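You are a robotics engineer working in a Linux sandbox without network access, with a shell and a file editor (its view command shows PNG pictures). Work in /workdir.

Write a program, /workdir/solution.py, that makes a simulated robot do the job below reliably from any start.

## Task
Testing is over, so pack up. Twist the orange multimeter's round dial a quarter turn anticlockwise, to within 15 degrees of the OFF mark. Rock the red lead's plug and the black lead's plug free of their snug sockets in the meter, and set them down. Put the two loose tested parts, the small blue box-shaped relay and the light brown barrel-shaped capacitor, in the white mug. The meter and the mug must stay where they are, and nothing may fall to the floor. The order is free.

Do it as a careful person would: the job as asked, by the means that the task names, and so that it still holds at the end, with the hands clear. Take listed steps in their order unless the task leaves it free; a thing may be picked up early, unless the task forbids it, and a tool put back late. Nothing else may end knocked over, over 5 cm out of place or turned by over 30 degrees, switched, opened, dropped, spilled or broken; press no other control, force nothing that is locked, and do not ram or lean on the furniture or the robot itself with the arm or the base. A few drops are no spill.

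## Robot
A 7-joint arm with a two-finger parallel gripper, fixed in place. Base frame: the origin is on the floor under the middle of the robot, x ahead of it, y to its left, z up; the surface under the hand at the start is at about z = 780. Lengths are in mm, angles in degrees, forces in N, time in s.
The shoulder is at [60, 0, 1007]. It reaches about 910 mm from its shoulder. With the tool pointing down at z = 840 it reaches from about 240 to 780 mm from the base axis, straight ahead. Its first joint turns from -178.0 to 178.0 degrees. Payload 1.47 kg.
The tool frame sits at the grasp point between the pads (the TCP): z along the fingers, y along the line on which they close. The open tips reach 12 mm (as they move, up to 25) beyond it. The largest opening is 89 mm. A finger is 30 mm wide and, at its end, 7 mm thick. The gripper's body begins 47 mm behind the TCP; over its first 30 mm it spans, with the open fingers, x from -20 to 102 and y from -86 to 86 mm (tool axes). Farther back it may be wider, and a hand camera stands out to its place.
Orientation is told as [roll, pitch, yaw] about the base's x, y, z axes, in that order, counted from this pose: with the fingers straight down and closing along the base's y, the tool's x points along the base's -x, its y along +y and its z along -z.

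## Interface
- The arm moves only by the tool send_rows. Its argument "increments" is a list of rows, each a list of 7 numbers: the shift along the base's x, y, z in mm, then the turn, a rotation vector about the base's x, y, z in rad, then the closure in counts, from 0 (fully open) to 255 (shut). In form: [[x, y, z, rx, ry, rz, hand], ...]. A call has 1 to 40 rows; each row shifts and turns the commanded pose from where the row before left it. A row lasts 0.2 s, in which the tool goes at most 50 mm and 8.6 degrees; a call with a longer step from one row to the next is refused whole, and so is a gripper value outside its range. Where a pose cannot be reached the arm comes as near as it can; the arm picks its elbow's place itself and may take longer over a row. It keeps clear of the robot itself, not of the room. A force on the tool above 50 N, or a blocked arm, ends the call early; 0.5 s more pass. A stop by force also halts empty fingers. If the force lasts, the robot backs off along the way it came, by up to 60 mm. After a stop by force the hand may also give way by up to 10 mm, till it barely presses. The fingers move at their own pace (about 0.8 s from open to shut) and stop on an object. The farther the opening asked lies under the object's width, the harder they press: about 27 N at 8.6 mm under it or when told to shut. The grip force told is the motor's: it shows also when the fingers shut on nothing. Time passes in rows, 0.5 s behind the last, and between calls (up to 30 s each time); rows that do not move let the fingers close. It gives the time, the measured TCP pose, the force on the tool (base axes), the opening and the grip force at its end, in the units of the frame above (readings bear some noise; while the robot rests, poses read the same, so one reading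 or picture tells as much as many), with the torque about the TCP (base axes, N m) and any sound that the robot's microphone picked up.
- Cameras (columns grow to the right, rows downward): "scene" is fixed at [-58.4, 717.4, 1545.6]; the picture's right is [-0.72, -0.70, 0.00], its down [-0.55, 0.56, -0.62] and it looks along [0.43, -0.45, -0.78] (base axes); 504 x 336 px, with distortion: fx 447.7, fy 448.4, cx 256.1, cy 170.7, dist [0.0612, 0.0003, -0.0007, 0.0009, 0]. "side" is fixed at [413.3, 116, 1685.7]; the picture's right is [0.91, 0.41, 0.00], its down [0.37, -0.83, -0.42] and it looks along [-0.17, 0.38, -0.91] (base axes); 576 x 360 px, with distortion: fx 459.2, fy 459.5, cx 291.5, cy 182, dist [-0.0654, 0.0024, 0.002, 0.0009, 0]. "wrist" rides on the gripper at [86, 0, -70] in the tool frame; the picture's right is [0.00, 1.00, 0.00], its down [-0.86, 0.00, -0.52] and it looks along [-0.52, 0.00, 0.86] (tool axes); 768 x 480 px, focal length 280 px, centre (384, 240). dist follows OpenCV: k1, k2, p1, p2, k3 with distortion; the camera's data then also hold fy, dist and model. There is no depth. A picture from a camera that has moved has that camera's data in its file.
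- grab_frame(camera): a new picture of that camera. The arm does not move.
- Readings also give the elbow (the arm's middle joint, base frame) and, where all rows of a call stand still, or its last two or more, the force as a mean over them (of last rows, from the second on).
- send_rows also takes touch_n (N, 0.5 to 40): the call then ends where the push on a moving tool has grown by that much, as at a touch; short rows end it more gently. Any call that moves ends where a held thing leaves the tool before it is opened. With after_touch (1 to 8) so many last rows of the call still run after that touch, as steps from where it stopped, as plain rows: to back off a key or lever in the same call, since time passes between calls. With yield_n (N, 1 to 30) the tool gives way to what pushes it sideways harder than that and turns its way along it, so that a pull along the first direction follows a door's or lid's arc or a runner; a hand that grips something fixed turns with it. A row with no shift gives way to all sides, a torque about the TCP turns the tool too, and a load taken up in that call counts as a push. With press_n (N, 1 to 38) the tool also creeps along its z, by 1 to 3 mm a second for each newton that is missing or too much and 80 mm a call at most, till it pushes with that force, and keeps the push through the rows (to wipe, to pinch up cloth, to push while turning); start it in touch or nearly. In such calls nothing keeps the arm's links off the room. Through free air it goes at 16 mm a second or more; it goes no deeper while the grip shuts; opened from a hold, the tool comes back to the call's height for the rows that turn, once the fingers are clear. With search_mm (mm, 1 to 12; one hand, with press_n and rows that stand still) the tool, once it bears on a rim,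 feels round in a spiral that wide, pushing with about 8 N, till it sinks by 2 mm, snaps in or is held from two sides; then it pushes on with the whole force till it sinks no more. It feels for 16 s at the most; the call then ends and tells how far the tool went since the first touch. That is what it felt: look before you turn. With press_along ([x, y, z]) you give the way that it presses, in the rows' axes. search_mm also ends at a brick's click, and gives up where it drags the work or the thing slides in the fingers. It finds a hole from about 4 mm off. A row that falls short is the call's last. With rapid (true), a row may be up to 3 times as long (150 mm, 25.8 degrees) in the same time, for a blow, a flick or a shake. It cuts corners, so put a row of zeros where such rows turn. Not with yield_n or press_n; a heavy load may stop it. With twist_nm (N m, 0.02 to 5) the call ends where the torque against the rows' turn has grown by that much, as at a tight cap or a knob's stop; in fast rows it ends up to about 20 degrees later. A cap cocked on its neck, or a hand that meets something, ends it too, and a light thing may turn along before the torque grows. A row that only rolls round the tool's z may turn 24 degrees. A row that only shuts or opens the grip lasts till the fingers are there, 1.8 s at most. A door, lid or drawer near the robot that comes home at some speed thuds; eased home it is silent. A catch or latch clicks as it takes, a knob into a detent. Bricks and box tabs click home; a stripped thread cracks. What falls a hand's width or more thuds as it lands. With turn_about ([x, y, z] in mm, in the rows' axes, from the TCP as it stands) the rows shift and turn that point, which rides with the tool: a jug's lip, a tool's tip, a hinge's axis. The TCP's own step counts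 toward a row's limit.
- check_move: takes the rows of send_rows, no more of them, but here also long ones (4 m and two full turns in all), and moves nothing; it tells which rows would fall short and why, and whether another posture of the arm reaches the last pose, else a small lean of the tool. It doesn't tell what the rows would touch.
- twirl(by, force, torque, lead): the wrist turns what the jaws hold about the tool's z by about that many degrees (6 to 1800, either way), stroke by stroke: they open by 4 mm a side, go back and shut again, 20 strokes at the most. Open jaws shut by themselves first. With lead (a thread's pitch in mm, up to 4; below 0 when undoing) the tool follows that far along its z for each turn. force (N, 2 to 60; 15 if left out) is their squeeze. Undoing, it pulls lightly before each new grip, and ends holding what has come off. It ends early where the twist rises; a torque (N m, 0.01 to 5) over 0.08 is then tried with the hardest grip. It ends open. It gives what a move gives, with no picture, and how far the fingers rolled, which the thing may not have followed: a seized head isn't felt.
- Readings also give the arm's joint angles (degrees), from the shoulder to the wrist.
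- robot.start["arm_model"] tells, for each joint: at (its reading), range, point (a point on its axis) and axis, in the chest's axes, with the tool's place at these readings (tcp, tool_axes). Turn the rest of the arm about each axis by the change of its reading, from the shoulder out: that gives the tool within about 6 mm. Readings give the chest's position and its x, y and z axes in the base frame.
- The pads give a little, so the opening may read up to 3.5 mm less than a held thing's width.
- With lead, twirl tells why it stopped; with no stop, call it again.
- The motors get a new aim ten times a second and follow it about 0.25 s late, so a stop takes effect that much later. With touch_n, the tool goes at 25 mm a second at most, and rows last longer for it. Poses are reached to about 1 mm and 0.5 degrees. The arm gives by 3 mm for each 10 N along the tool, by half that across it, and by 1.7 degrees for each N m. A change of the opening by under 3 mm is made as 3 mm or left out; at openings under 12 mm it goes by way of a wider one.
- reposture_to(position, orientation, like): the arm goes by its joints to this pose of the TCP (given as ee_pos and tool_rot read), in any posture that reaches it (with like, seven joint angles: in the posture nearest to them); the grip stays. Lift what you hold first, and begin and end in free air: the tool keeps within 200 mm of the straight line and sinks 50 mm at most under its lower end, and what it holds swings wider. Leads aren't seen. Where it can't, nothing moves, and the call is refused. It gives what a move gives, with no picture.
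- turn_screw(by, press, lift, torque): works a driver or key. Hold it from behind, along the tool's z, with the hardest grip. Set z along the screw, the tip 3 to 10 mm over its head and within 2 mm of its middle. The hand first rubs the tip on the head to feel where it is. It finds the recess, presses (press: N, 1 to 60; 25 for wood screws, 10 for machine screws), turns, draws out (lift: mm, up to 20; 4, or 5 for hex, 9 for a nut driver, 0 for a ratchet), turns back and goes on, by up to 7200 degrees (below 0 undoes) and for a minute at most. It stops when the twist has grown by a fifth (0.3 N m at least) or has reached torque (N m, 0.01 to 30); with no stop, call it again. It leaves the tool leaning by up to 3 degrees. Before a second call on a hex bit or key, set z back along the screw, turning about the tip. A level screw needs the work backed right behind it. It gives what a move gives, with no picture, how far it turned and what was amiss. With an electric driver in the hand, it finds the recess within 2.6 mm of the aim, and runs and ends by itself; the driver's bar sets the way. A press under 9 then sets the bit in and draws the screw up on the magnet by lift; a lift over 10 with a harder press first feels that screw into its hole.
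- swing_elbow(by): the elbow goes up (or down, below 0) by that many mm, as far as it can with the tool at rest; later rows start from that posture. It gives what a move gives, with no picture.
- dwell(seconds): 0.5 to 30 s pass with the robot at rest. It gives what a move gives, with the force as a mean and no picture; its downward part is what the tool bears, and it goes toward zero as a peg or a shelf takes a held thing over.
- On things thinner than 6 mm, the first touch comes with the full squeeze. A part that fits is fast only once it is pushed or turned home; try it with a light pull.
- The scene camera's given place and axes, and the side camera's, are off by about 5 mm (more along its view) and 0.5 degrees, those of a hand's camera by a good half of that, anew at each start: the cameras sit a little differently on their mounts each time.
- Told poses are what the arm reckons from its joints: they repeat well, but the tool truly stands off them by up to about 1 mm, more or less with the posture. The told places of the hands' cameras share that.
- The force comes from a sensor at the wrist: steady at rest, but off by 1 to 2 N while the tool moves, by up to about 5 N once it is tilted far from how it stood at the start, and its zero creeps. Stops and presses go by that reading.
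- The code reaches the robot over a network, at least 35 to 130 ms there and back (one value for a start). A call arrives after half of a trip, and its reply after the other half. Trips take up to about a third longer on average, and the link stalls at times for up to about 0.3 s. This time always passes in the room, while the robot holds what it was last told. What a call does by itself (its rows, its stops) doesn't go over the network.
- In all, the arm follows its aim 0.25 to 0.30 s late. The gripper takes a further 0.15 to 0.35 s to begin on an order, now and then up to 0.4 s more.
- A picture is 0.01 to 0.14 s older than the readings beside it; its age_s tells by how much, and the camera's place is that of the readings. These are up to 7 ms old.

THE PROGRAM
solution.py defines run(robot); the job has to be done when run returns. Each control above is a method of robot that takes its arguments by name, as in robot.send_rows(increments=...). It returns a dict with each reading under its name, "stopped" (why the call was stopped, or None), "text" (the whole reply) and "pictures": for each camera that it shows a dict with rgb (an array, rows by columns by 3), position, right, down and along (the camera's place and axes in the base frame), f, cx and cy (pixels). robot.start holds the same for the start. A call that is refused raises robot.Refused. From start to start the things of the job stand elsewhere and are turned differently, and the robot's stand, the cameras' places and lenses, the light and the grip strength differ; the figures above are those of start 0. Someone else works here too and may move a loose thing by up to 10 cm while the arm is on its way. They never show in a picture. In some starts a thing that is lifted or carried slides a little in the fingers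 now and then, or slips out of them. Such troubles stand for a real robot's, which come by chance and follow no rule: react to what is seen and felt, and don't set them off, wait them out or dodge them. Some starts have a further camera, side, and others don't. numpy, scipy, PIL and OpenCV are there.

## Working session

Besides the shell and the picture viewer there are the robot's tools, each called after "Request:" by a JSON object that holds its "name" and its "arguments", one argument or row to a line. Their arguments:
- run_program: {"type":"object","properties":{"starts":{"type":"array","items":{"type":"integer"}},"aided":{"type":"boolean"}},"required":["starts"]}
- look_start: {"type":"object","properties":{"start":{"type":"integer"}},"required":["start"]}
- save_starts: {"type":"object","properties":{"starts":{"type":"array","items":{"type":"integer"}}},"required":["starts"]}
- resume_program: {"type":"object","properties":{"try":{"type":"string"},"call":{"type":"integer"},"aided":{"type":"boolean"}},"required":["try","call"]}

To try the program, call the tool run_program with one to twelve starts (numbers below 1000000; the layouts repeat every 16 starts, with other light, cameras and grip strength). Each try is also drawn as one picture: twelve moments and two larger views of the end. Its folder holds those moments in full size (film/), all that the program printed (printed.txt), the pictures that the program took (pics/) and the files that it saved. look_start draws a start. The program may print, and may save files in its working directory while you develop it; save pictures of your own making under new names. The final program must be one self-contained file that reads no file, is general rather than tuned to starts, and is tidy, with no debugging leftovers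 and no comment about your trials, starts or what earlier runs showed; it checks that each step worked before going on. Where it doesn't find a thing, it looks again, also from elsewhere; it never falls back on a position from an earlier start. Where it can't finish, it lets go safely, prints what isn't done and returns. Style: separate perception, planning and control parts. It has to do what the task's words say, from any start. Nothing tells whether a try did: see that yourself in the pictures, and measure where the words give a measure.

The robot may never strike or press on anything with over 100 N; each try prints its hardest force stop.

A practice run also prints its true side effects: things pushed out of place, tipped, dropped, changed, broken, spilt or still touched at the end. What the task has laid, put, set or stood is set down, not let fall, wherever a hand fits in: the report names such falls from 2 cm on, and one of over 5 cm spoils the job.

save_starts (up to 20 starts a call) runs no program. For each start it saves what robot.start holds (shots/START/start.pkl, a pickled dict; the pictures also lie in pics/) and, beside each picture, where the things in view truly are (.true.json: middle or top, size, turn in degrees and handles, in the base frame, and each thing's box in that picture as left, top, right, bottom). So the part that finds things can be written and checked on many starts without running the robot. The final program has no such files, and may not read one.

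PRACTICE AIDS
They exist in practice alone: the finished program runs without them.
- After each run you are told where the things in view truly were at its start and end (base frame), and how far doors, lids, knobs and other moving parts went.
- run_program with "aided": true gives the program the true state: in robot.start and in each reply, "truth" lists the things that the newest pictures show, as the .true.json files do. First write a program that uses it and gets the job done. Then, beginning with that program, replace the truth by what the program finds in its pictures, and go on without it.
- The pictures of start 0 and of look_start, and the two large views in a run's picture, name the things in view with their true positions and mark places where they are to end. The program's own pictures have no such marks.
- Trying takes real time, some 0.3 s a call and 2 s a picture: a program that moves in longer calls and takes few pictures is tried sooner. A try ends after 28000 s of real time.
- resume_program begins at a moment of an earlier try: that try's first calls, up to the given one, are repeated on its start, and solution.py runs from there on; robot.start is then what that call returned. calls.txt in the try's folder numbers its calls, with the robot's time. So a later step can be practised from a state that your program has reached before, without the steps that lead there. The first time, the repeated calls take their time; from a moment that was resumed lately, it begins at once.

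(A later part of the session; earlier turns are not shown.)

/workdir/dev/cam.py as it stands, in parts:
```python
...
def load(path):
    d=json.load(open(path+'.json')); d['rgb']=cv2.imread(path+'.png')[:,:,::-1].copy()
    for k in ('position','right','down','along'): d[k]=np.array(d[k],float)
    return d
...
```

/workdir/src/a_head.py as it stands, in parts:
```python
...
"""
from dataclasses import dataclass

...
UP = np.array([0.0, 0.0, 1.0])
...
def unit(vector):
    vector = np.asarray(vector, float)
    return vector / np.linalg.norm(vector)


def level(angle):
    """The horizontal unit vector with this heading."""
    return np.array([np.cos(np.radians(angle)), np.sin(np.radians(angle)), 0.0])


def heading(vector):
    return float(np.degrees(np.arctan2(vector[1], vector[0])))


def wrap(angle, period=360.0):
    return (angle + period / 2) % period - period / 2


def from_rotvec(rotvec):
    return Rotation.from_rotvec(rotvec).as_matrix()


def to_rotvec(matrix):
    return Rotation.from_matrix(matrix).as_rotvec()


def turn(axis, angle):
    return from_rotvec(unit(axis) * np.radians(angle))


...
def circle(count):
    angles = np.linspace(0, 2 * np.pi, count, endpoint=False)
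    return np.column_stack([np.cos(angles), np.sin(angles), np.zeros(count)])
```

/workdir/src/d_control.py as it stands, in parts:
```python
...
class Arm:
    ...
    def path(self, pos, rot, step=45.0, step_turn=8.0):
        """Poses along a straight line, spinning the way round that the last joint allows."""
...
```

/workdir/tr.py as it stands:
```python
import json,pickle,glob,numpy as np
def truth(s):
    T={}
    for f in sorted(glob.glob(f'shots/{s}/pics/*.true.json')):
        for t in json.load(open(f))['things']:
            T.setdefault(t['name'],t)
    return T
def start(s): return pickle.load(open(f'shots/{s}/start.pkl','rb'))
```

```bash
cd /workdir; cat > src/b_perception.py <<'E'


# ======================================================================================
# Perception: pictures
# ======================================================================================

class Picture:
    """One camera picture, with the means to go between pixels and places."""

    def __init__(self, data, mount_error=None):
        self.rgb = np.asarray(data["rgb"], np.float32)
        self.told_position = np.array(data["position"], float)
        self.told_axes = np.column_stack([data["right"], data["down"], data["along"]])
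        self.focal = np.array([data["f"], data.get("fy", data["f"])], float)
        self.centre = np.array([data["cx"], data["cy"]], float) - 0.5
        self.dist = np.array(data.get("dist", np.zeros(5)), float)
        self.correct(np.zeros(6) if mount_error is None else mount_error)

    def correct(self, mount_error):
        """Applies a shift and a turn of the camera, both in its own axes."""
        self.position = self.told_position + self.told_axes @ mount_error[:3]
        self.axes = self.told_axes @ from_rotvec(mount_error[3:])

    def project(self, points):
        local = (np.asarray(points, float) - self.position) @ self.axes
        flat = np.clip(local[..., :2] / np.maximum(local[..., 2:], 1.0), -2.0, 2.0)
        if self.dist.any():
            k1, k2, p1, p2, k3 = self.dist
            x, y = flat[..., 0], flat[..., 1]
            r2 = x * x + y * y
            gain = 1 + r2 * (k1 + r2 * (k2 + r2 * k3))
            flat = np.stack([x * gain + 2 * p1 * x * y + p2 * (r2 + 2 * x * x),
                             y * gain + 2 * p2 * x * y + p1 * (r2 + 2 * y * y)], -1)
        return flat * self.focal + self.centre

    def ray(self, pixel):
        flat = ((np.asarray(pixel, float) - self.centre) / self.focal).reshape(1, 1, 2)
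        flat = cv2.undistortPoints(flat, np.eye(3), self.dist).ravel()
        return unit(self.axes @ np.r_[flat, 1.0])

    def place(self, pixel, height):
        """Where the pixel's ray comes down to this height; None if it doesn't."""
        ray = self.ray(pixel)
        if ray[2] > -0.1:
            return None
        return self.position + ray * (height - self.position[2]) / ray[2]

    def pixels_per_mm(self, point):
        return self.focal[0] / max((point - self.position) @ self.axes[:, 2], 1.0)

    def shows(self, points, margin=0.0):
        pixels = self.project(points)
        size = np.array(self.rgb.shape[1::-1])
        return np.all((pixels >= margin) & (pixels <= size - 1 - margin), axis=-1)

    def sample(self, channel, points):
        """The channel's values where the points are seen, 0 outside the picture."""
        pixels = self.project(points)
        return ndimage.map_coordinates(channel, [pixels[..., 1], pixels[..., 0]], order=1)

    @cached_property
    def smooth(self):
        return np.moveaxis(cv2.GaussianBlur(self.rgb, (0, 0), 0.7), -1, 0)

    @cached_property
    def light(self):
        return self.smooth.mean(axis=0)

    @cached_property
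    def orange(self):
        r, g, b = self.smooth
        return np.clip(np.minimum(r - g, g - b) / (r + 20) / 0.12, 0, 1)

    @cached_property
    def red(self):
        r, g, _ = self.smooth
        return np.clip((r - g) / (r + 20), 0, 1)


def grid(xs, ys, z=0.0):
    """Points on a level grid, as rows (along y) by columns (along x) by 3."""
    x, y = np.meshgrid(xs, ys)
    return np.stack([x, y, np.full(x.shape, z)], -1)


def blobs(mask, least_area):
    """The pixels (column, row) of each connected patch of the mask, largest first."""
    count, labels, stats, _ = cv2.connectedComponentsWithStats(mask.astype(np.uint8))
    large = [i for i in range(1, count) if stats[i, cv2.CC_STAT_AREA] >= least_area]
    large.sort(key=lambda i: -stats[i, cv2.CC_STAT_AREA])
    return [np.argwhere(labels == i)[:, ::-1].astype(float) for i in large]


# ======================================================================================
# Perception: the meter
# ======================================================================================

@dataclass
class Meter:
    """The meter's face: origin at the dial's axis; u to the right, v up the face, n out of it."""
    origin: np.ndarray
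    axes: np.ndarray

    u = property(lambda self: self.axes[:, 0])
    v = property(lambda self: self.axes[:, 1])
    n = property(lambda self: self.axes[:, 2])
    back = property(lambda self: np.cross(UP, self.u))
    bench_z = property(lambda self: self.origin[2] - DIAL_ABOVE_BENCH)

    def at(self, local):
        return self.origin + np.asarray(local, float) @ self.axes.T

    def direction(self, angle):
        """The direction in the face at this angle anticlockwise from u."""
        return self.axes @ level(angle)

    def moved(self, change):
        return Meter(self.origin + change[:3], from_rotvec(change[3:]) @ self.axes)


def _face_score(picture, origins, axes):
    """How well an orange rim round a dark face with a light display fits at each origin."""
    def mean(channel, local):
        return picture.sample(channel, origins[:, None] + local.reshape(-1, 3) @ axes.T).mean(axis=1)

    rim = np.vstack([grid([-44, 44], np.linspace(-50, 130, 10)).reshape(-1, 3),
                     grid(np.linspace(-30, 30, 5), [-60, 140]).reshape(-1, 3)])
    inside = grid([-32, 32], np.linspace(-30, 124, 8))
    display = mean(picture.light, grid([-30, 0, 30], [75, 117]))
    face = mean(picture.light, grid([-28, -10, 10, 28], [-24, 38]))
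    contrast = np.clip((display - face) / (display + face + 10) / 0.2, -1, 1)
    return mean(picture.orange, rim) - mean(picture.orange, inside) + 0.4 * contrast


def spot_meter(picture, bench_z):
    """The meter's rough pose and its score; (None, 0) if it isn't in the picture."""
    def best_near(centre, yaws, reach, step):
        shifts = grid(*[np.arange(-reach, reach + 1, step)] * 2).reshape(-1, 3)
        found = []
        for yaw in yaws:
            axes = turn(UP, yaw) @ turn([1, 0, 0], METER_TILT)
            scores = _face_score(picture, centre + shifts - 40 * axes[:, 1], axes)
            found.append((scores.max(), yaw, centre + shifts[scores.argmax()], axes))
        return max(found, key=lambda item: item[0])

    best = (None, 0.0)
    mask = cv2.morphologyEx((picture.orange > 0.7).astype(np.uint8), cv2.MORPH_CLOSE, np.ones((7, 7)))
    for pixels in blobs(mask, 100)[:4]:
        centre = picture.place(pixels.mean(axis=0), bench_z + DIAL_ABOVE_BENCH + 19)
        if centre is None:
            continue
        _, yaw, centre, _ = best_near(centre, np.arange(0, 360, 6), 72, 6)
        score, _, centre, axes = best_near(centre, yaw + np.arange(-6, 7, 1.5), 8, 1)
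        if score > max(best[1], 0.85):
            best = (Meter(centre - 40 * axes[:, 1], axes), score)
    return best


def _landmark_patterns(step):
    """Each landmark of the face: its place, the channel that shows it, and how it looks."""
    offsets = grid(*[np.arange(-6.5, 6.6, step)] * 2)[..., :2]
    disc = np.linalg.norm(offsets, axis=-1) < SOCKET_RADIUS
    patterns = [(np.array([u, SOCKET_V, 0.7]), "red", disc) for u in SPARE_SOCKETS_U]
    for u, v in DISPLAY_CORNERS:
        inward = offsets * np.sign(np.mean(DISPLAY_CORNERS, axis=0) - (u, v))
        soft = np.clip(inward / step + 0.5, 0, 1).prod(axis=-1)
        patterns.append((np.array([u, v, 0.0]), "light", soft[5:-5, 5:-5]))
    return [(place, channel, cv2.GaussianBlur(look.astype(np.float32), (0, 0), 0.6 / step))
            for place, channel, look in patterns]


def _peak(scores):
    """Column and row of the highest score, between the samples; None at the border."""
    row, col = np.unravel_index(scores.argmax(), scores.shape)
    if not (0 < row < scores.shape[0] - 1 and 0 < col < scores.shape[1] - 1):
        return None
    lines = (scores[row, col - 1:col + 2], scores[row - 1:row + 2, col])
    return np.array([col, row]) + [0.5 * (a - c) / min(a - 2 * b + c, -1e-9) for a, b, c in lines]


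def find_landmarks(picture, meter, reach, step=0.5):
    """Sightings (picture, place on the face, pixel) of the landmarks, near where they are expected."""
    sightings = []
    for place, channel, look in _landmark_patterns(step):
        margin = int(reach / step)
        span = (np.arange(look.shape[0] + 2 * margin) - margin - look.shape[0] // 2) * step
        patch = picture.sample(getattr(picture, channel), meter.at(place + grid(span, span)))
        scores = cv2.matchTemplate(patch, look, cv2.TM_CCOEFF_NORMED)
        peak = _peak(scores)
        if peak is None or scores.max() < 0.8:
            continue
        seen = meter.at(place + np.r_[(peak - margin) * step, 0.0])
        if picture.shows(seen, margin=6):
            sightings.append((picture, place, picture.project(seen)))
    return sightings


def fit_meter(sightings, guess, mount_error, calibrate=False, trust=(15.0, 0.1)):
    """Fits the meter's pose, and if asked the hand camera's mount error, to the sightings.

    `trust` is how far the guess may be off in height (mm) and tilt (rad).
    Returns the meter, the mount error and the number of sightings that agree.
    """
    def misses(x):
        meter = guess.moved(x[:6])
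        for picture in {sighting[0] for sighting in sightings}:
            picture.correct(x[6:] if calibrate else mount_error)
        return np.array([picture.project(meter.at(place)) - pixel for picture, place, pixel in sightings])

    def residuals(x):
        spread = np.r_[50, 50, trust[0], trust[1], trust[1], 0.5, MOUNT_SPREAD][:len(x)]
        return np.r_[misses(x).ravel() / 0.7, x / spread]

    start = np.r_[np.zeros(6), mount_error] if calibrate else np.zeros(6)
    x = least_squares(residuals, start, loss="soft_l1", f_scale=1.5, x_scale="jac").x
    agreeing = int(np.sum(np.linalg.norm(misses(x), axis=1) < 2.5))
    return guess.moved(x[:6]), (x[6:] if calibrate else mount_error), agreeing


def locate_meter(picture, guess, mount_error, trust=(15.0, 0.1)):
    """The meter's exact pose and its sightings in one close picture; (None, []) if it isn't there."""
    meter = guess
    for reach in (8, 3):
        sightings = find_landmarks(picture, meter, reach)
        if len(sightings) < 4:
            return None, []
        meter, _, agreeing = fit_meter(sightings, guess, mount_error, trust=trust)
    return (meter, sightings) if agreeing >= 4 else (None, [])


def read_dial(picture, meter):
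    """The angle of the white stripe on the dial's bar, anticlockwise from u; None if unclear."""
    def stripe(angle, side):
        local = grid(np.linspace(9, 18, 10), [side], BAR_TOP)[0] @ turn(UP, angle).T
        return picture.sample(picture.light, meter.at(local)).mean()

    angles = np.arange(0.0, 360.0, 2.0)
    centre, left, right = (np.array([stripe(a, side) for a in angles]) for side in (0, 2.8, -2.8))
    contrast = (centre - np.maximum(left, right)) / (centre + 10)
    if contrast.max() < 0.15:
        return None
    best = angles[contrast.argmax()]
    weight = np.clip(contrast - 0.4 * contrast.max(), 0, None) * (np.abs(wrap(angles - best)) < 20)
    return best + np.average(wrap(angles - best), weights=weight)


def plug_is_seated(picture, meter, socket_u):
    """Seen from the display's side, a seated plug hides a piece of the orange rim."""
    body = meter.at([[socket_u, SOCKET_V, height] for height in np.linspace(6, PLUG_LENGTH, 17)])
    eye, local = (picture.position - meter.origin) @ meter.axes, (body - meter.origin) @ meter.axes
    behind = eye + (local - eye) * (eye[2] / (eye[2] - local[:, 2:]))
    before_rim = (behind[:, 1] < -56) & (behind[:, 1] > -62)
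    return picture.sample(picture.orange, body[before_rim]).mean() < 0.5
E
cat > src/a_model.py <<'E'


# ======================================================================================
# What the robot and the things are like
# ======================================================================================

FULL_OPENING = 88.9
WRIST_LENGTH = 247.0                        # from the wrist's bend to the TCP
CAMERA_PLACE = np.array([86.0, 0.0, -70.0])  # hand camera, in tool axes
CAMERA_SLANT = 31.1                         # between its line of sight and the fingers
MOUNT_SPREAD = np.array([2.5, 2.5, 3.5, 0.005, 0.005, 0.005])  # its likely error, mm and rad
NOMINAL_BENCH_Z = 780.0

METER_TILT = 29.0                           # on its stand
DIAL_ABOVE_BENCH = 73.6
DISPLAY_CORNERS = [(-34.2, 70.5), (34.2, 70.5), (-34.2, 121.0), (34.2, 121.0)]
SOCKET_V, SOCKET_RADIUS = -44.2, 5.2
SPARE_SOCKETS_U = (-27.0, -9.0)
PLUGS_U = {"black": 9.0, "red": 27.0}
PLUG_LENGTH, PLUG_WIDTH = 22.0, 9.0
DISC_TOP, BAR_TOP, BAR_WIDTH = 5.0, 12.5, 9.0  # the dial is a disc with a bar across it
OFF_ANGLE = 135.0                           # of the OFF mark, anticlockwise from the face's right
E
sed -i 's/^from dataclasses import dataclass/from dataclasses import dataclass\nfrom functools import cached_property/' src/a_head.py
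cat > dev/common.py <<'E'
import glob,pickle,sys,time,json
sys.path.insert(0,'/workdir')
for f in sorted(glob.glob('/workdir/src/[ab]_*.py')): exec(compile(open(f).read(),f,'exec'))
from tr import truth,start
def datasets():
    for f in sorted(glob.glob('/workdir/runs/*/data.pkl')): yield f.split('/')[-2],pickle.load(open(f,'rb'))
def true_meter(T):
    d=T['multimeter dial']; hd=47.2 if heading(d['axis'])>25 else 2.2
    ax=turn(UP,hd-90)@turn([1,0,0],28.8); return Meter(np.array(d['pivot']),ax)
np.set_printoptions(precision=1,suppress=True,linewidth=200)
E
cat > dev/t_meter.py <<'E'
exec(open('dev/common.py').read())
if 'coarse' in sys.argv:
  for s in sorted(map(lambda x:int(x.split('/')[-1]),glob.glob('shots/*'))):
    d=start(s); tm=true_meter(truth(s)); line=f'{s}'
    for c,p in d['pictures'].items():
        t=time.time(); m,sc=spot_meter(Picture(p),780)
        line+=f' | {c} {p.get("model","")} {sc:.2f} '+(f'{(m.origin-tm.origin)[:2]} {wrap(heading(m.u)-heading(tm.u)):.0f}' if m else '')
    print(line,round(time.time()-t,1))
else:
  allres={}
  for name,D in datasets():
    tm=true_meter(D['m4']['truth']); me=np.zeros(6)
    m,sc=spot_meter(Picture(D['m0']['pic']),780); S=[]; ns=[]; pics={}
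    for k in ('m1','m2','m3','m4'):
        pics[k]=p=Picture(D[k]['pic'],me); m2,s=locate_meter(p,m,me); ns.append(len(s)); S+=s
        if m2: m,me,ag=fit_meter(S,m2,me,True)
    r=np.array([p.project(m.at(pl))-px for p,pl,px in S])
    for p,pl,px in S:
        ray=p.ray(px); e=(p.position-m.origin)@m.axes; d=ray@m.axes; q=e+d*(pl[2]-e[2])/d[2]; allres.setdefault(tuple(pl),[]).append(q-pl)
    print(name,f'{sc:.2f}',ns,ag,f'{r.std():.2f}',(m.origin-tm.origin)@tm.axes,np.degrees(to_rotvec(tm.axes.T@m.axes)),me[:3],np.degrees(me[3:]),np.array([read_dial(p,m) for p in pics.values()]),[int(plug_is_seated(pics['m3'],m,u)) for u in (-27,-9,9,27)])
  for k,v in allres.items(): print(np.array(k),len(v),np.round(np.mean(v,0),2).tolist(),np.round(np.std(v,0),2).tolist())
E
python3 dev/t_meter.py coarse; python3 dev/t_meter.py
```

```text
0 | scene radial 1.39 [-15.  -0.] -1 | wrist  0.89 [2.1 2.9] 1 | side radial 1.25 [-2.5  0.3] -1 0.3
1 | scene radial 1.29 [0.8 3.4] 1 | wrist  0.00  | side radial 1.27 [-5.9  2.7] -1 0.3
2 | scene radial 1.40 [-5.6 -4.9] 1 | wrist  1.40 [ 1.5 -4. ] -1 | side radial 0.00  0.3
3 | scene radial 1.35 [-2.6 -6.3] 1 | wrist  1.06 [-12.5  -5. ] 2 | side radial 1.28 [-0.6 -2.7] 1 0.3
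4 | scene radial 1.36 [-21.4  -5.7] 1 | wrist  0.00  | side radial 1.21 [ 4.3 -4.2] 1 0.3
5 | scene radial 1.35 [1.6 6.6] -1 | wrist  1.39 [-8.5  4.8] 1 | side radial 1.04 [0.5 5.3] -1 0.3
6 | scene radial 1.36 [ 1.2 -0.1] 1 | wrist  0.00  | side radial 0.93 [ -7.  -16.8] -1 0.4
7 | scene radial 1.17 [6.6 1.5] 1 | wrist  0.00  | side radial 1.28 [-1.2 -1.4] 1 0.3
8 | scene radial 1.38 [-10.7 -17.9] 1 | wrist  1.40 [-6.  -9.9] -1 | side radial 1.30 [-9.6 -5.3] 1 0.2
9 | scene radial 1.36 [-0.7  3.1] -1 | wrist  1.37 [-3.2 -1.3] -1 | side radial 0.00  0.3
10 | scene radial 1.38 [ 6.6 -2.2] 1 | wrist  0.00  | side radial 1.36 [ 4.1 -0.2] -1 0.3
11 | scene radial 1.38 [-7.2 -4.2] -1 | wrist  0.86 [55.3 74.6] -160 | side radial 1.30 [-3.6 -9.2] -1 0.5
12 | scene radial 1.06 [ 5.8 -5.1] 1 | wrist  0.00  | side radial 1.29 [0.9 5.2] -1 0.3
13 | scene radial 1.30 [-1.9 -4.9] -1 | wrist  1.36 [1.5 3.7] -2 | side radial 0.00  0.3
14 | scene radial 1.40 [-5.8 -4. ] 1 | wrist  1.40 [ 4.7 -4.7] 1 | side radial 0.00  0.3
15 | scene radial 1.13 [17.5 -2.7] -1 | wrist  0.00  | side radial 0.92 [7.8 6.1] -2 0.5
007_start12 1.38 [6, 6, 4, 5] 21 0.38 [ 0.2  1.4 -6.6] [-0.2  0.3 -0.1] [-0.6 -1.1 -0.7] [-0.   0.1 -0.3] [43.4 43.  43.  42.6] [0, 0, 1, 1]
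007_start2 1.40 [6, 6, 4, 5] 21 0.48 [-0.5  0.5 -4.2] [-0.5 -0.   0.3] [ 0.5 -1.9  1.5] [-0.1  0.3 -0.4] [44.  43.1 43.2 42. ] [0, 0, 1, 1]
007_start3 1.40 [6, 6, 4, 5] 21 0.38 [ 0.1  0.6 -1.6] [-0.5  0.3 -0.3] [-1.3  2.  -3.6] [-0.2 -0.  -0.1] [43.  42.7 42.3 42.6] [0, 0, 1, 1]
008_start19 1.40 [6, 6, 6, 6] 24 0.33 [ 0.2 -0.4 -1.6] [-0.2  0.1 -0.2] [ 2.8 -1.  -1.7] [ 0.1 -0.2  0. ] [43.1 42.7 43.  42.6] [0, 0, 1, 1]
009_start0 1.39 [6, 6, 6, 6] 24 0.38 [-1.3 -0.9 -1.8] [-0.3  0.  -0.4] [-1.5 -1.5  1.4] [ 0.1 -0.2  0.1] [43.2 41.9 43.1 42.3] [0, 0, 1, 1]
009_start1 1.37 [6, 6, 6, 6] 24 0.40 [-0.5 -1.2 -1.2] [-0.5 -0.2 -0.1] [ 0.3 -0.8 -7.5] [ 0.1  0.2 -0.1] [42.5 42.8 42.3 42.9] [0, 0, 1, 1]
009_start10 1.40 [6, 6, 4, 6] 22 0.44 [-1.7  2.  -3.8] [-0.1 -0.  -0.6] [1.7 0.4 5.9] [-0.1 -0.1  0.2] [43.5 42.  42.7 43.6] [0, 0, 1, 1]
009_start15 1.40 [6, 6, 6, 6] 24 0.43 [ 0.7  0.9 -2.4] [-0.3  0.2 -0.1] [1.2 1.5 2.8] [-0.1  0.1  0. ] [42.6 43.3 42.6 43. ] [0, 0, 1, 1]
009_start4 1.39 [6, 6, 6, 6] 24 0.40 [-2.1 -1.  -1. ] [-0.2  0.1 -0.1] [-1.6 -4.2  0.8] [ 0.2  0.1 -0.2] [42.3 43.5 42.9 42.6] [0, 0, 1, 1]
009_start6 1.40 [6, 6, 6, 6] 24 0.54 [-1.8 -0.7 -4.1] [-0.5 -0.   0.2] [-0.  -3.3  2.9] [ 0.   0.5 -0.4] [42.4 43.5 41.8 43.3] [0, 0, 1, 1]
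009_start7 1.37 [6, 6, 6, 6] 24 0.36 [-0.4  0.3 -0.7] [-0.4  0.1 -0.1] [ 0.4  1.9 -3.8] [-0.1  0.3 -0.2] [43.6 43.  43.1 42.2] [0, 0, 1, 1]
009_start9 1.39 [6, 6, 6, 6] 24 0.39 [-1.2  0.2 -2.8] [-0.4  0.1 -0.1] [-1.8  1.4 -1.3] [-0.1  0.   0.1] [43.1 43.3 42.4 42.2] [0, 0, 1, 1]
[-27.  -44.2   0.7] 48 [0.07, -0.09, -0.0] [0.24, 0.22, 0.0]
[ -9.  -44.2   0.7] 48 [0.01, -0.13, -0.0] [0.27, 0.21, 0.0]
[-34.2  70.5   0. ] 48 [0.24, 0.15, -0.0] [0.15, 0.15, 0.0]
[34.2 70.5  0. ] 48 [-0.23, 0.18, 0.0] [0.16, 0.18, 0.0]
[-34.2 121.    0. ] 44 [0.2, 0.02, 0.0] [0.22, 0.22, 0.0]
[ 34.2 121.    0. ] 41 [-0.15, 0.07, 0.0] [0.2, 0.26, 0.0]
```

```bash
cd /workdir; cat > dev/t_f.py <<'E'
exec(open('dev/common.py').read())
out=[]
for name,D in list(datasets())[4:6]:
    G=0
    for k in ('m0','m1','m2','m3','m4'):
        p=Picture(D[k]['pic']); L=np.log(p.light+10)
        G=G+np.hypot(cv2.Sobel(L,-1,1,0),cv2.Sobel(L,-1,0,1))**0.5/5
    im=np.clip(G**2*250,0,255).astype(np.uint8)
    a=cv2.resize(im[280:470,470:670],None,fx=4,fy=4,interpolation=cv2.INTER_CUBIC)
    b=cv2.resize((255*(Picture(D['m0']['pic']).rgb/255)**.6).astype(np.uint8)[280:470,470:670,::-1],None,fx=4,fy=4,interpolation=cv2.INTER_CUBIC)
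    if not out:
        p=Picture(D['m0']['pic']); pos,rot=D['m0']['pose']; p.correct(np.array([-1.9,-1,0.5,0.003,-.002,0]))
        for q in ([15,44.45,12.1],[15,51.5,12.1],[-15,44.45,12.1],[-15,44.45,-25],[15,44.45,-25]):
            x=(p.project(pos+rot@q)-[470,280]+.5)*4; cv2.circle(b,tuple(int(t) for t in x),3,(0,255,0),-1)
    out.append(np.hstack([cv2.cvtColor(a,cv2.COLOR_GRAY2BGR),b]))
cv2.imwrite('m0.png',out[0])
E
python3 dev/t_f.py
```

```text
(no output)
```

View /workdir/m0.png

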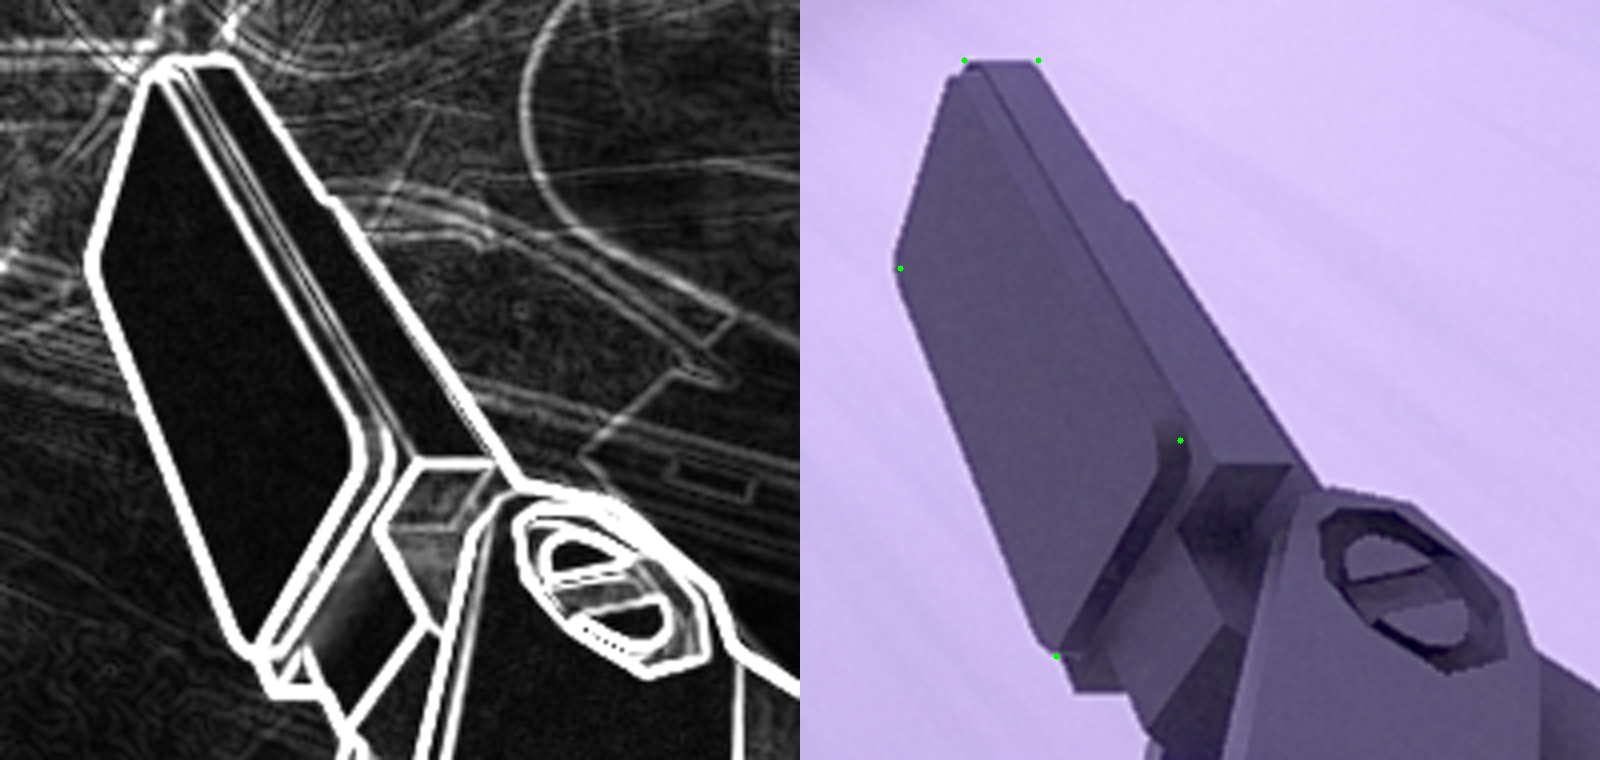

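```bash
cd /workdir; python3 - <<'E'
s=open('src/b_perception.py').read()
s=s.replace('''# ======================================================================================
# Perception: the meter
''','''# ======================================================================================
# Perception: the hand camera's mount
# ======================================================================================

class FingerOutline:
    """The open fingers' edges in the hand camera, which tell how that camera really sits."""

    def __init__(self, pictures, tool_poses):
        self.picture = copy(pictures[0])
        logs = [np.log(picture.light + 10) for picture in pictures]
        self.slopes = [(cv2.Sobel(log, -1, 1, 0), cv2.Sobel(log, -1, 0, 1)) for log in logs]
        pos, rot = tool_poses[0]
        edges = [np.linspace(*np.multiply(edge, [1, side, 1]), 8) for edge in FINGER_EDGES for side in (1, -1)]
        self.points = pos + np.array(edges) @ rot.T
        self.picture.correct(np.zeros(6))
        ends = self.picture.project(self.points[:, [0, -1]])
        self.across = np.array([unit((end - begin)[::-1] * [1, -1]) for begin, end in ends])
        self.strength = [sum(np.sqrt(np.abs(dx * x + dy * y)) for dx, dy in self.slopes) for x, y in self.across]

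        shifts = np.stack(np.meshgrid(*[np.arange(-10, 10.1, 0.5)] * 3), -1).reshape(-1, 3)
        scores = sum(self.picture.sample(strength, points[::2] - (shifts @ self.picture.axes.T)[:, None]).sum(axis=1)
                     for strength, points in zip(self.strength, self.points))
        self.rough_error = np.r_[shifts[scores.argmax()], 0, 0, 0]
        self.seen = np.zeros(len(edges))
        self.seen = self.misses(self.rough_error) + self._offsets()

    def _offsets(self):
        """How far, in pixels, each edge lies from where it is expected now."""
        steps, offsets = np.arange(-2.5, 2.6, 0.25), []
        for strength, points, across in zip(self.strength, self.points, self.across):
            pixels = self.picture.project(points) + steps[:, None, None] * across
            profile = ndimage.map_coordinates(strength, [pixels[..., 1], pixels[..., 0]], order=1).mean(axis=1)
            weight = np.clip(profile - 0.85 * profile.max(), 0, None)
            offsets.append(np.average(steps, weights=weight))
        return np.array(offsets)

    def misses(self, mount_error):
        self.picture.correct(mount_error)
        return np.sum(self.picture.project(self.points).mean(axis=1) * self.across, axis=1) - self.seen


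# ======================================================================================
# Perception: the meter
''')
s=s.replace('''def fit_meter(sightings, guess, mount_error, calibrate=False, trust=(15.0, 0.1)):
    """Fits the meter's pose, and if asked the hand camera's mount error, to the sightings.
''','''def fit_meter(sightings, guess, mount_error, outline=None, trust=(15.0, 0.1)):
    """Fits the meter's pose to the sightings; with the fingers' outline, the camera's mount too.
''')
s=s.replace("x[6:] if calibrate else","x[6:] if outline else").replace("if calibrate else np.zeros(6)","if outline else np.zeros(6)")
s=s.replace("return np.r_[misses(x).ravel() / 0.7, x / spread]","return np.r_[misses(x).ravel() / 1.0, outline.misses(x[6:]) / 0.2 if outline else [], x / spread]")
open('src/b_perception.py','w').write(s)
s=open('src/a_model.py').read()
s=s.replace("NOMINAL_BENCH_Z",'''FINGER_EDGES = [                            # outline of an open finger, in tool axes
    ((-10.0, 44.45, 11.5), (10.0, 44.45, 11.5)),
    ((-15.0, 44.45, 6.0), (-15.0, 44.45, -19.0)),
    ((15.0, 51.5, 10.0), (15.0, 51.5, 1.0)),
    ((15.0, 52.5, -6.0), (15.0, 52.5, -21.0)),
    ((15.0, 47.5, 12.1), (15.0, 50.5, 12.1)),
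]
NOMINAL_BENCH_Z''')
s=s.replace("[(-34.2, 70.5), (34.2, 70.5), (-34.2, 121.0), (34.2, 121.0)]","[(-34.0, 70.7), (34.0, 70.7), (-34.0, 121.0), (34.0, 121.0)]").replace("-44.2, 5.2","-44.3, 5.2")
open('src/a_model.py','w').write(s)
E
sed -i 's/^from dataclasses import dataclass/from copy import copy\nfrom dataclasses import dataclass/' src/a_head.py
cat > dev/t_meter2.py <<'E'
exec(open('dev/common.py').read())
allres={}; F=[]; E=[]; ME={}
for name,D in datasets():
    tm=true_meter(D['m4']['truth']); me=np.zeros(6)
    m,sc=spot_meter(Picture(D['m0']['pic']),780); S=[]; ns=[]; pics={}
    ks=('m0','m1','m2','m3','m4'); t=time.time()
    ol=FingerOutline([Picture(D[k]['pic']) for k in ks],[D[k]['pose'] for k in ks]); me=ol.rough_error; t=time.time()-t
    for k in ('m1','m2','m3','m4'):
        pics[k]=p=Picture(D[k]['pic'],me); m2,s=locate_meter(p,m,me); ns.append(len(s)); S+=s; m=m2
    m,me,ag=fit_meter(S,m,me,ol); F.append(ol.misses(me)); ME[name]=(me,m.origin,m.axes)
    r=np.array([p.project(m.at(pl))-px for p,pl,px in S])
    for p,pl,px in S:
        ray=p.ray(px); e=(p.position-m.origin)@m.axes; d=ray@m.axes; q=e+d*(pl[2]-e[2])/d[2]; allres.setdefault(tuple(pl),[]).append(q-pl)
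    E.append(np.r_[(m.origin-tm.origin)@tm.axes,np.degrees(to_rotvec(tm.axes.T@m.axes))])
    print(name,ag,f'{r.std():.2f} {t:.1f}',E[-1],ol.rough_error[:3],me[:3],np.degrees(me[3:]),np.array([read_dial(p,m) for p in pics.values()]))
for k,v in allres.items(): print(np.array(k),len(v),np.round(np.mean(v,0),2).tolist(),np.round(np.std(v,0),2).tolist())
print(np.round(np.mean(F,0),2).tolist(),np.round(np.std(F,0),2).tolist()); print(np.mean(E,0),np.std(E,0)); print(np.mean([v[0][:3] for v in ME.values()],0),np.degrees(np.mean([v[0][3:] for v in ME.values()],0)))
pickle.dump(ME,open('dev/me.pkl','wb'))
E
python3 dev/t_meter2.py
```

```text
007_start12 19 0.98 0.4 [ 0.4  1.2 -2.9  0.3  0.6 -0.4] [-1.  2. -4.] [-1.3  3.  -4. ] [0.6 0.2 0.1] [38.9 43.3 44.1 45. ]
007_start2 20 0.81 0.4 [-0.1  0.2 -2.6  0.4  1.2 -0.2] [1.5 2.  1.5] [1.9 4.2 0.6] [ 1.4 -0.1  0.1] [44.6 45.2 41.7 43.5]
007_start3 21 0.33 0.3 [-0.   0.3 -2.4 -0.1  0.4 -0.3] [-1.5  2.5 -3.5] [-1.4  2.3 -3. ] [-0.  -0.  -0.1] [44.1 42.5 42.7 43.9]
008_start19 24 0.46 0.3 [ 0.5 -0.7 -3.1  0.4  0.5  0.1] [ 3.5 -1.   0. ] [ 4.   0.1 -0.2] [ 0.6 -0.4 -0.3] [47.2 43.6 42.3 43. ]
009_start0 24 0.67 0.3 [-1.  -1.3 -2.9  0.4  0.9 -0.5] [ 0.  -0.5  3. ] [2.2 0.9 2.6] [ 0.8 -1.1 -0.1] [47.9 44.6 42.  43. ]
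009_start1 23 0.84 0.3 [-0.3 -1.7 -3.5  0.3  0.6 -0.2] [ 2.5  0.  -5. ] [ 3.4  1.4 -5.1] [ 0.9 -0.6 -0.3] [48.8 45.3 40.8 43.3]
009_start10 22 0.57 0.3 [-1.3  1.9 -2.7  0.5  0.3 -0.1] [1.5 2.5 5.5] [1.  3.2 5. ] [ 0.5  0.2 -0.2] [43.2 41.9 43.2 45. ]
009_start15 24 0.35 0.3 [ 0.7  0.6 -3.1  0.   0.  -0. ] [1.  1.5 3. ] [0.5 1.3 3.5] [-0.1  0.2  0. ] [43.4 43.  43.4 44.5]
009_start4 24 0.62 0.3 [-2.1 -1.5 -2.8  0.5  0.6 -0.2] [-0.5 -4.   3. ] [ 0.2 -2.7  2.7] [ 0.8 -0.4 -0.2] [46.4 44.6 42.2 43.8]
009_start6 24 0.73 0.3 [-1.4 -1.  -3.1  0.5  0.7 -0.1] [ 2.  -0.5  3. ] [1.9 1.4 2.2] [ 1.1 -0.  -0.1] [43.6 45.6 41.2 44.2]
009_start7 24 0.60 0.4 [-0.4 -0.2 -2.4  0.5  0.6 -0.1] [ 1.   3.5 -1.5] [ 0.3  4.5 -1.8] [ 0.7  0.3 -0.2] [46.9 42.3 43.3 44.7]
009_start9 24 0.43 0.3 [-1.1 -0.2 -3.4  0.4  0.6 -0.1] [-2.5  3.   0. ] [-2.4  4.4 -0.5] [0.8 0.2 0.2] [44.5 42.7 43.  44.6]
[-27.  -44.3   0.7] 48 [0.05, 0.11, -0.0] [0.34, 0.3, 0.0]
[ -9.  -44.3   0.7] 48 [0.02, 0.0, -0.0] [0.35, 0.26, 0.0]
[-34.   70.7   0. ] 48 [0.12, 0.16, -0.0] [0.46, 0.34, 0.0]
[34.  70.7  0. ] 48 [-0.16, 0.14, 0.0] [0.48, 0.39, 0.0]
[-34. 121.   0.] 44 [0.14, -0.11, -0.0] [0.53, 0.4, 0.0]
[ 34. 121.   0.] 41 [-0.21, -0.13, -0.0] [0.59, 0.41, 0.0]
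[-1.34, 1.17, -0.1, -0.18, -0.52, 0.8, -0.1, 0.18, 0.6, -0.56] [0.7, 0.65, 0.19, 0.27, 0.4, 0.36, 0.37, 0.21, 0.45, 0.48]
[-0.5 -0.2 -2.9  0.3  0.6 -0.2] [0.8 1.  0.3 0.2 0.3 0.2]
[0.9 2.  0.2] [ 0.7 -0.1 -0.1]
```

```bash
cd /workdir; cat > dev/t_gba.py <<'E'
exec(open('dev/common.py').read())
np.set_printoptions(precision=2)
ME=pickle.load(open('dev/me.pkl','rb')); DS=[]
for name,D in datasets():
    me,o,ax=ME[name]; m=Meter(o,ax); ks=('m0','m1','m2','m3','m4')
    ol=FingerOutline([Picture(D[k]['pic']) for k in ks],[D[k]['pose'] for k in ks])
    V=[]
    for k in ks:
        p=Picture(D[k]['pic'],me); s=find_landmarks(p,m,3); V.append((p,[tuple(x[1]) for x in s],np.array([x[2] for x in s])))
    DS.append((name,ol,V,true_meter(D['m4']['truth']),me))
L=sorted({l for d in DS for v in d[2] for l in v[1]}); N=len(DS); sgn=np.array([1,-1]*5)
def res(x,show=False):
    sc,off,dl,fe=x[0],x[1:7],x[7:7+3*len(L)].reshape(-1,3),x[25:30]; P=x[30:].reshape(N,-1); r=[dl[:,:2].ravel()/.3,dl[:,2]/[.3 if l[2] else .02 for l in L]]
    for (name,ol,V,tm,_),q in zip(DS,P):
        me=q[:6]; m=Meter(tm.origin+tm.axes@off[:3]+q[6:9],from_rotvec(q[9:12])@tm.axes@from_rotvec(off[3:]))
        r+=[me/MOUNT_SPREAD,q[6:9]/0.8,q[9:12]/0.002,[q[12]/FS]]
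        for p,ls,px in V:
            p.correct(me); p.focal=np.array([279.5,279.5])*(1+q[12]); r.append((p.project(m.at([(np.array(l)+dl[L.index(l)])*(1+sc) for l in ls]))-px).ravel()/.5)
        ol.picture.focal=np.array([279.5,279.5])*(1+q[12])
        r.append((ol.misses(me)-np.repeat(fe,2)*sgn)/.25)
        if show: print(name,me[:3],np.degrees(me[3:]),q[6:9],round(q[12]*100,2),r[-1]*.25)
    return np.concatenate(r)
for FS in (1e-5,):
    s=least_squares(res,np.zeros(30+13*N),x_scale='jac',loss='soft_l1',f_scale=2); x=s.x
    res(x,True); print('cost',s.cost,len(s.fun),'scale%',x[0]*100,'off',x[1:4],np.degrees(x[4:7]),'fe',x[25:30]); print(np.array(L)+x[7:25].reshape(-1,3)); print(DS[0][1].across[::2])
    print(x[30:].reshape(N,-1)[:,:3].mean(0))
E
time python3 dev/t_gba.py
```

```text
Traceback (most recent call last):
  File "/workdir/dev/t_gba.py", line 24, in <module>
    s=least_squares(res,np.zeros(30+13*N),x_scale='jac',loss='soft_l1',f_scale=2); x=s.x
  File "/workdir/dev/t_gba.py", line 18, in res
    p.correct(me); p.focal=np.array([279.5,279.5])*(1+q[12]); r.append((p.project(m.at([(np.array(l)+dl[L.index(l)])*(1+sc) for l in ls]))-px).ravel()/.5)
                                                                                  ~~~~^^^^^^^^^^^^^^^^^^^^^^^^^^^^^^^^^^^^^^^^^^^^^^^^^^^
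  File "/workdir/src/b_perception.py", line 152, in at
    return self.origin + np.asarray(local, float) @ self.axes.T
                         ~~~~~~~~~~~~~~~~~~~~~~~~~^~~~~~~~~~~~~
ValueError: matmul: Input operand 1 has a mismatch in its core dimension 0, with gufunc signature (n?,k),(k,m?)->(n?,m?) (size 3 is different from 0)

real	0m5.251s
user	0m7.571s
sys	0m1.419s
```

```bash
cd /workdir && ls && ls src dev runs && cat src/a_head.py src/a_model.py
```

```text
dev
m0.png
m1.png
m2.png
mont.py
pics
runs
shots
solution.py
src
start0
tr.py
dev:
ba0.py
cam.py
collect.py
common.py
e1.py
e2.py
e3.py
e4.py
e5.py
lib0.py
me.pkl
t_f.py
t_gba.py
t_meter.py
t_meter2.py

runs:
002_start0
003_start0
004_start0
005_start0
006_start0
007_start12
007_start2
007_start3
008_start19
009_start0
009_start1
009_start10
009_start15
009_start4
009_start6
009_start7
009_start9

src:
a_head.py
a_model.py
b_perception.py
d_control.py
"""Pack up a test bench: switch the multimeter off, unplug its leads, put two loose parts in the mug.

Lengths are in mm, angles in degrees, forces in N; places are in the robot's base frame.
"""
from copy import copy
from dataclasses import dataclass
from functools import cached_property

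import cv2
import numpy as np
from scipy import ndimage
from scipy.optimize import least_squares
from scipy.spatial.transform import Rotation


class StepFailed(Exception):
    """A step could not be done; the message says why."""


# ======================================================================================
# Geometry
# ======================================================================================

UP = np.array([0.0, 0.0, 1.0])
FINGERS_DOWN = np.diag([-1.0, 1.0, -1.0])


def unit(vector):
    vector = np.asarray(vector, float)
    return vector / np.linalg.norm(vector)


def level(angle):
    """The horizontal unit vector with this heading."""
    return np.array([np.cos(np.radians(angle)), np.sin(np.radians(angle)), 0.0])


def heading(vector):
    return float(np.degrees(np.arctan2(vector[1], vector[0])))


def wrap(angle, period=360.0):
    return (angle + period / 2) % period - period / 2


def from_rotvec(rotvec):
    return Rotation.from_rotvec(rotvec).as_matrix()


def to_rotvec(matrix):
    return Rotation.from_matrix(matrix).as_rotvec()


def turn(axis, angle):
    return from_rotvec(unit(axis) * np.radians(angle))


def tool_axes(pointing, camera_side):
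    """Tool orientation with the fingers along `pointing` and the camera towards `camera_side`."""
    z = unit(pointing)
    x = unit(camera_side - z * (z @ camera_side))
    return np.column_stack([x, np.cross(z, x), z])


def circle(count):
    angles = np.linspace(0, 2 * np.pi, count, endpoint=False)
    return np.column_stack([np.cos(angles), np.sin(angles), np.zeros(count)])


# ======================================================================================
# What the robot and the things are like
# ======================================================================================

FULL_OPENING = 88.9
WRIST_LENGTH = 247.0                        # from the wrist's bend to the TCP
CAMERA_PLACE = np.array([86.0, 0.0, -70.0])  # hand camera, in tool axes
CAMERA_SLANT = 31.1                         # between its line of sight and the fingers
MOUNT_SPREAD = np.array([2.5, 2.5, 3.5, 0.005, 0.005, 0.005])  # its likely error, mm and rad
FINGER_EDGES = [                            # outline of an open finger, in tool axes
    ((-10.0, 44.45, 11.5), (10.0, 44.45, 11.5)),
    ((-15.0, 44.45, 6.0), (-15.0, 44.45, -19.0)),
    ((15.0, 51.5, 10.0), (15.0, 51.5, 1.0)),
    ((15.0, 52.5, -6.0), (15.0, 52.5, -21.0)),
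    ((15.0, 47.5, 12.1), (15.0, 50.5, 12.1)),
]
NOMINAL_BENCH_Z = 780.0

METER_TILT = 29.0                           # on its stand
DIAL_ABOVE_BENCH = 73.6
DISPLAY_CORNERS = [(-34.0, 70.7), (34.0, 70.7), (-34.0, 121.0), (34.0, 121.0)]
SOCKET_V, SOCKET_RADIUS = -44.3, 5.2
SPARE_SOCKETS_U = (-27.0, -9.0)
PLUGS_U = {"black": 9.0, "red": 27.0}
PLUG_LENGTH, PLUG_WIDTH = 22.0, 9.0
DISC_TOP, BAR_TOP, BAR_WIDTH = 5.0, 12.5, 9.0  # the dial is a disc with a bar across it
OFF_ANGLE = 135.0                           # of the OFF mark, anticlockwise from the face's right
```

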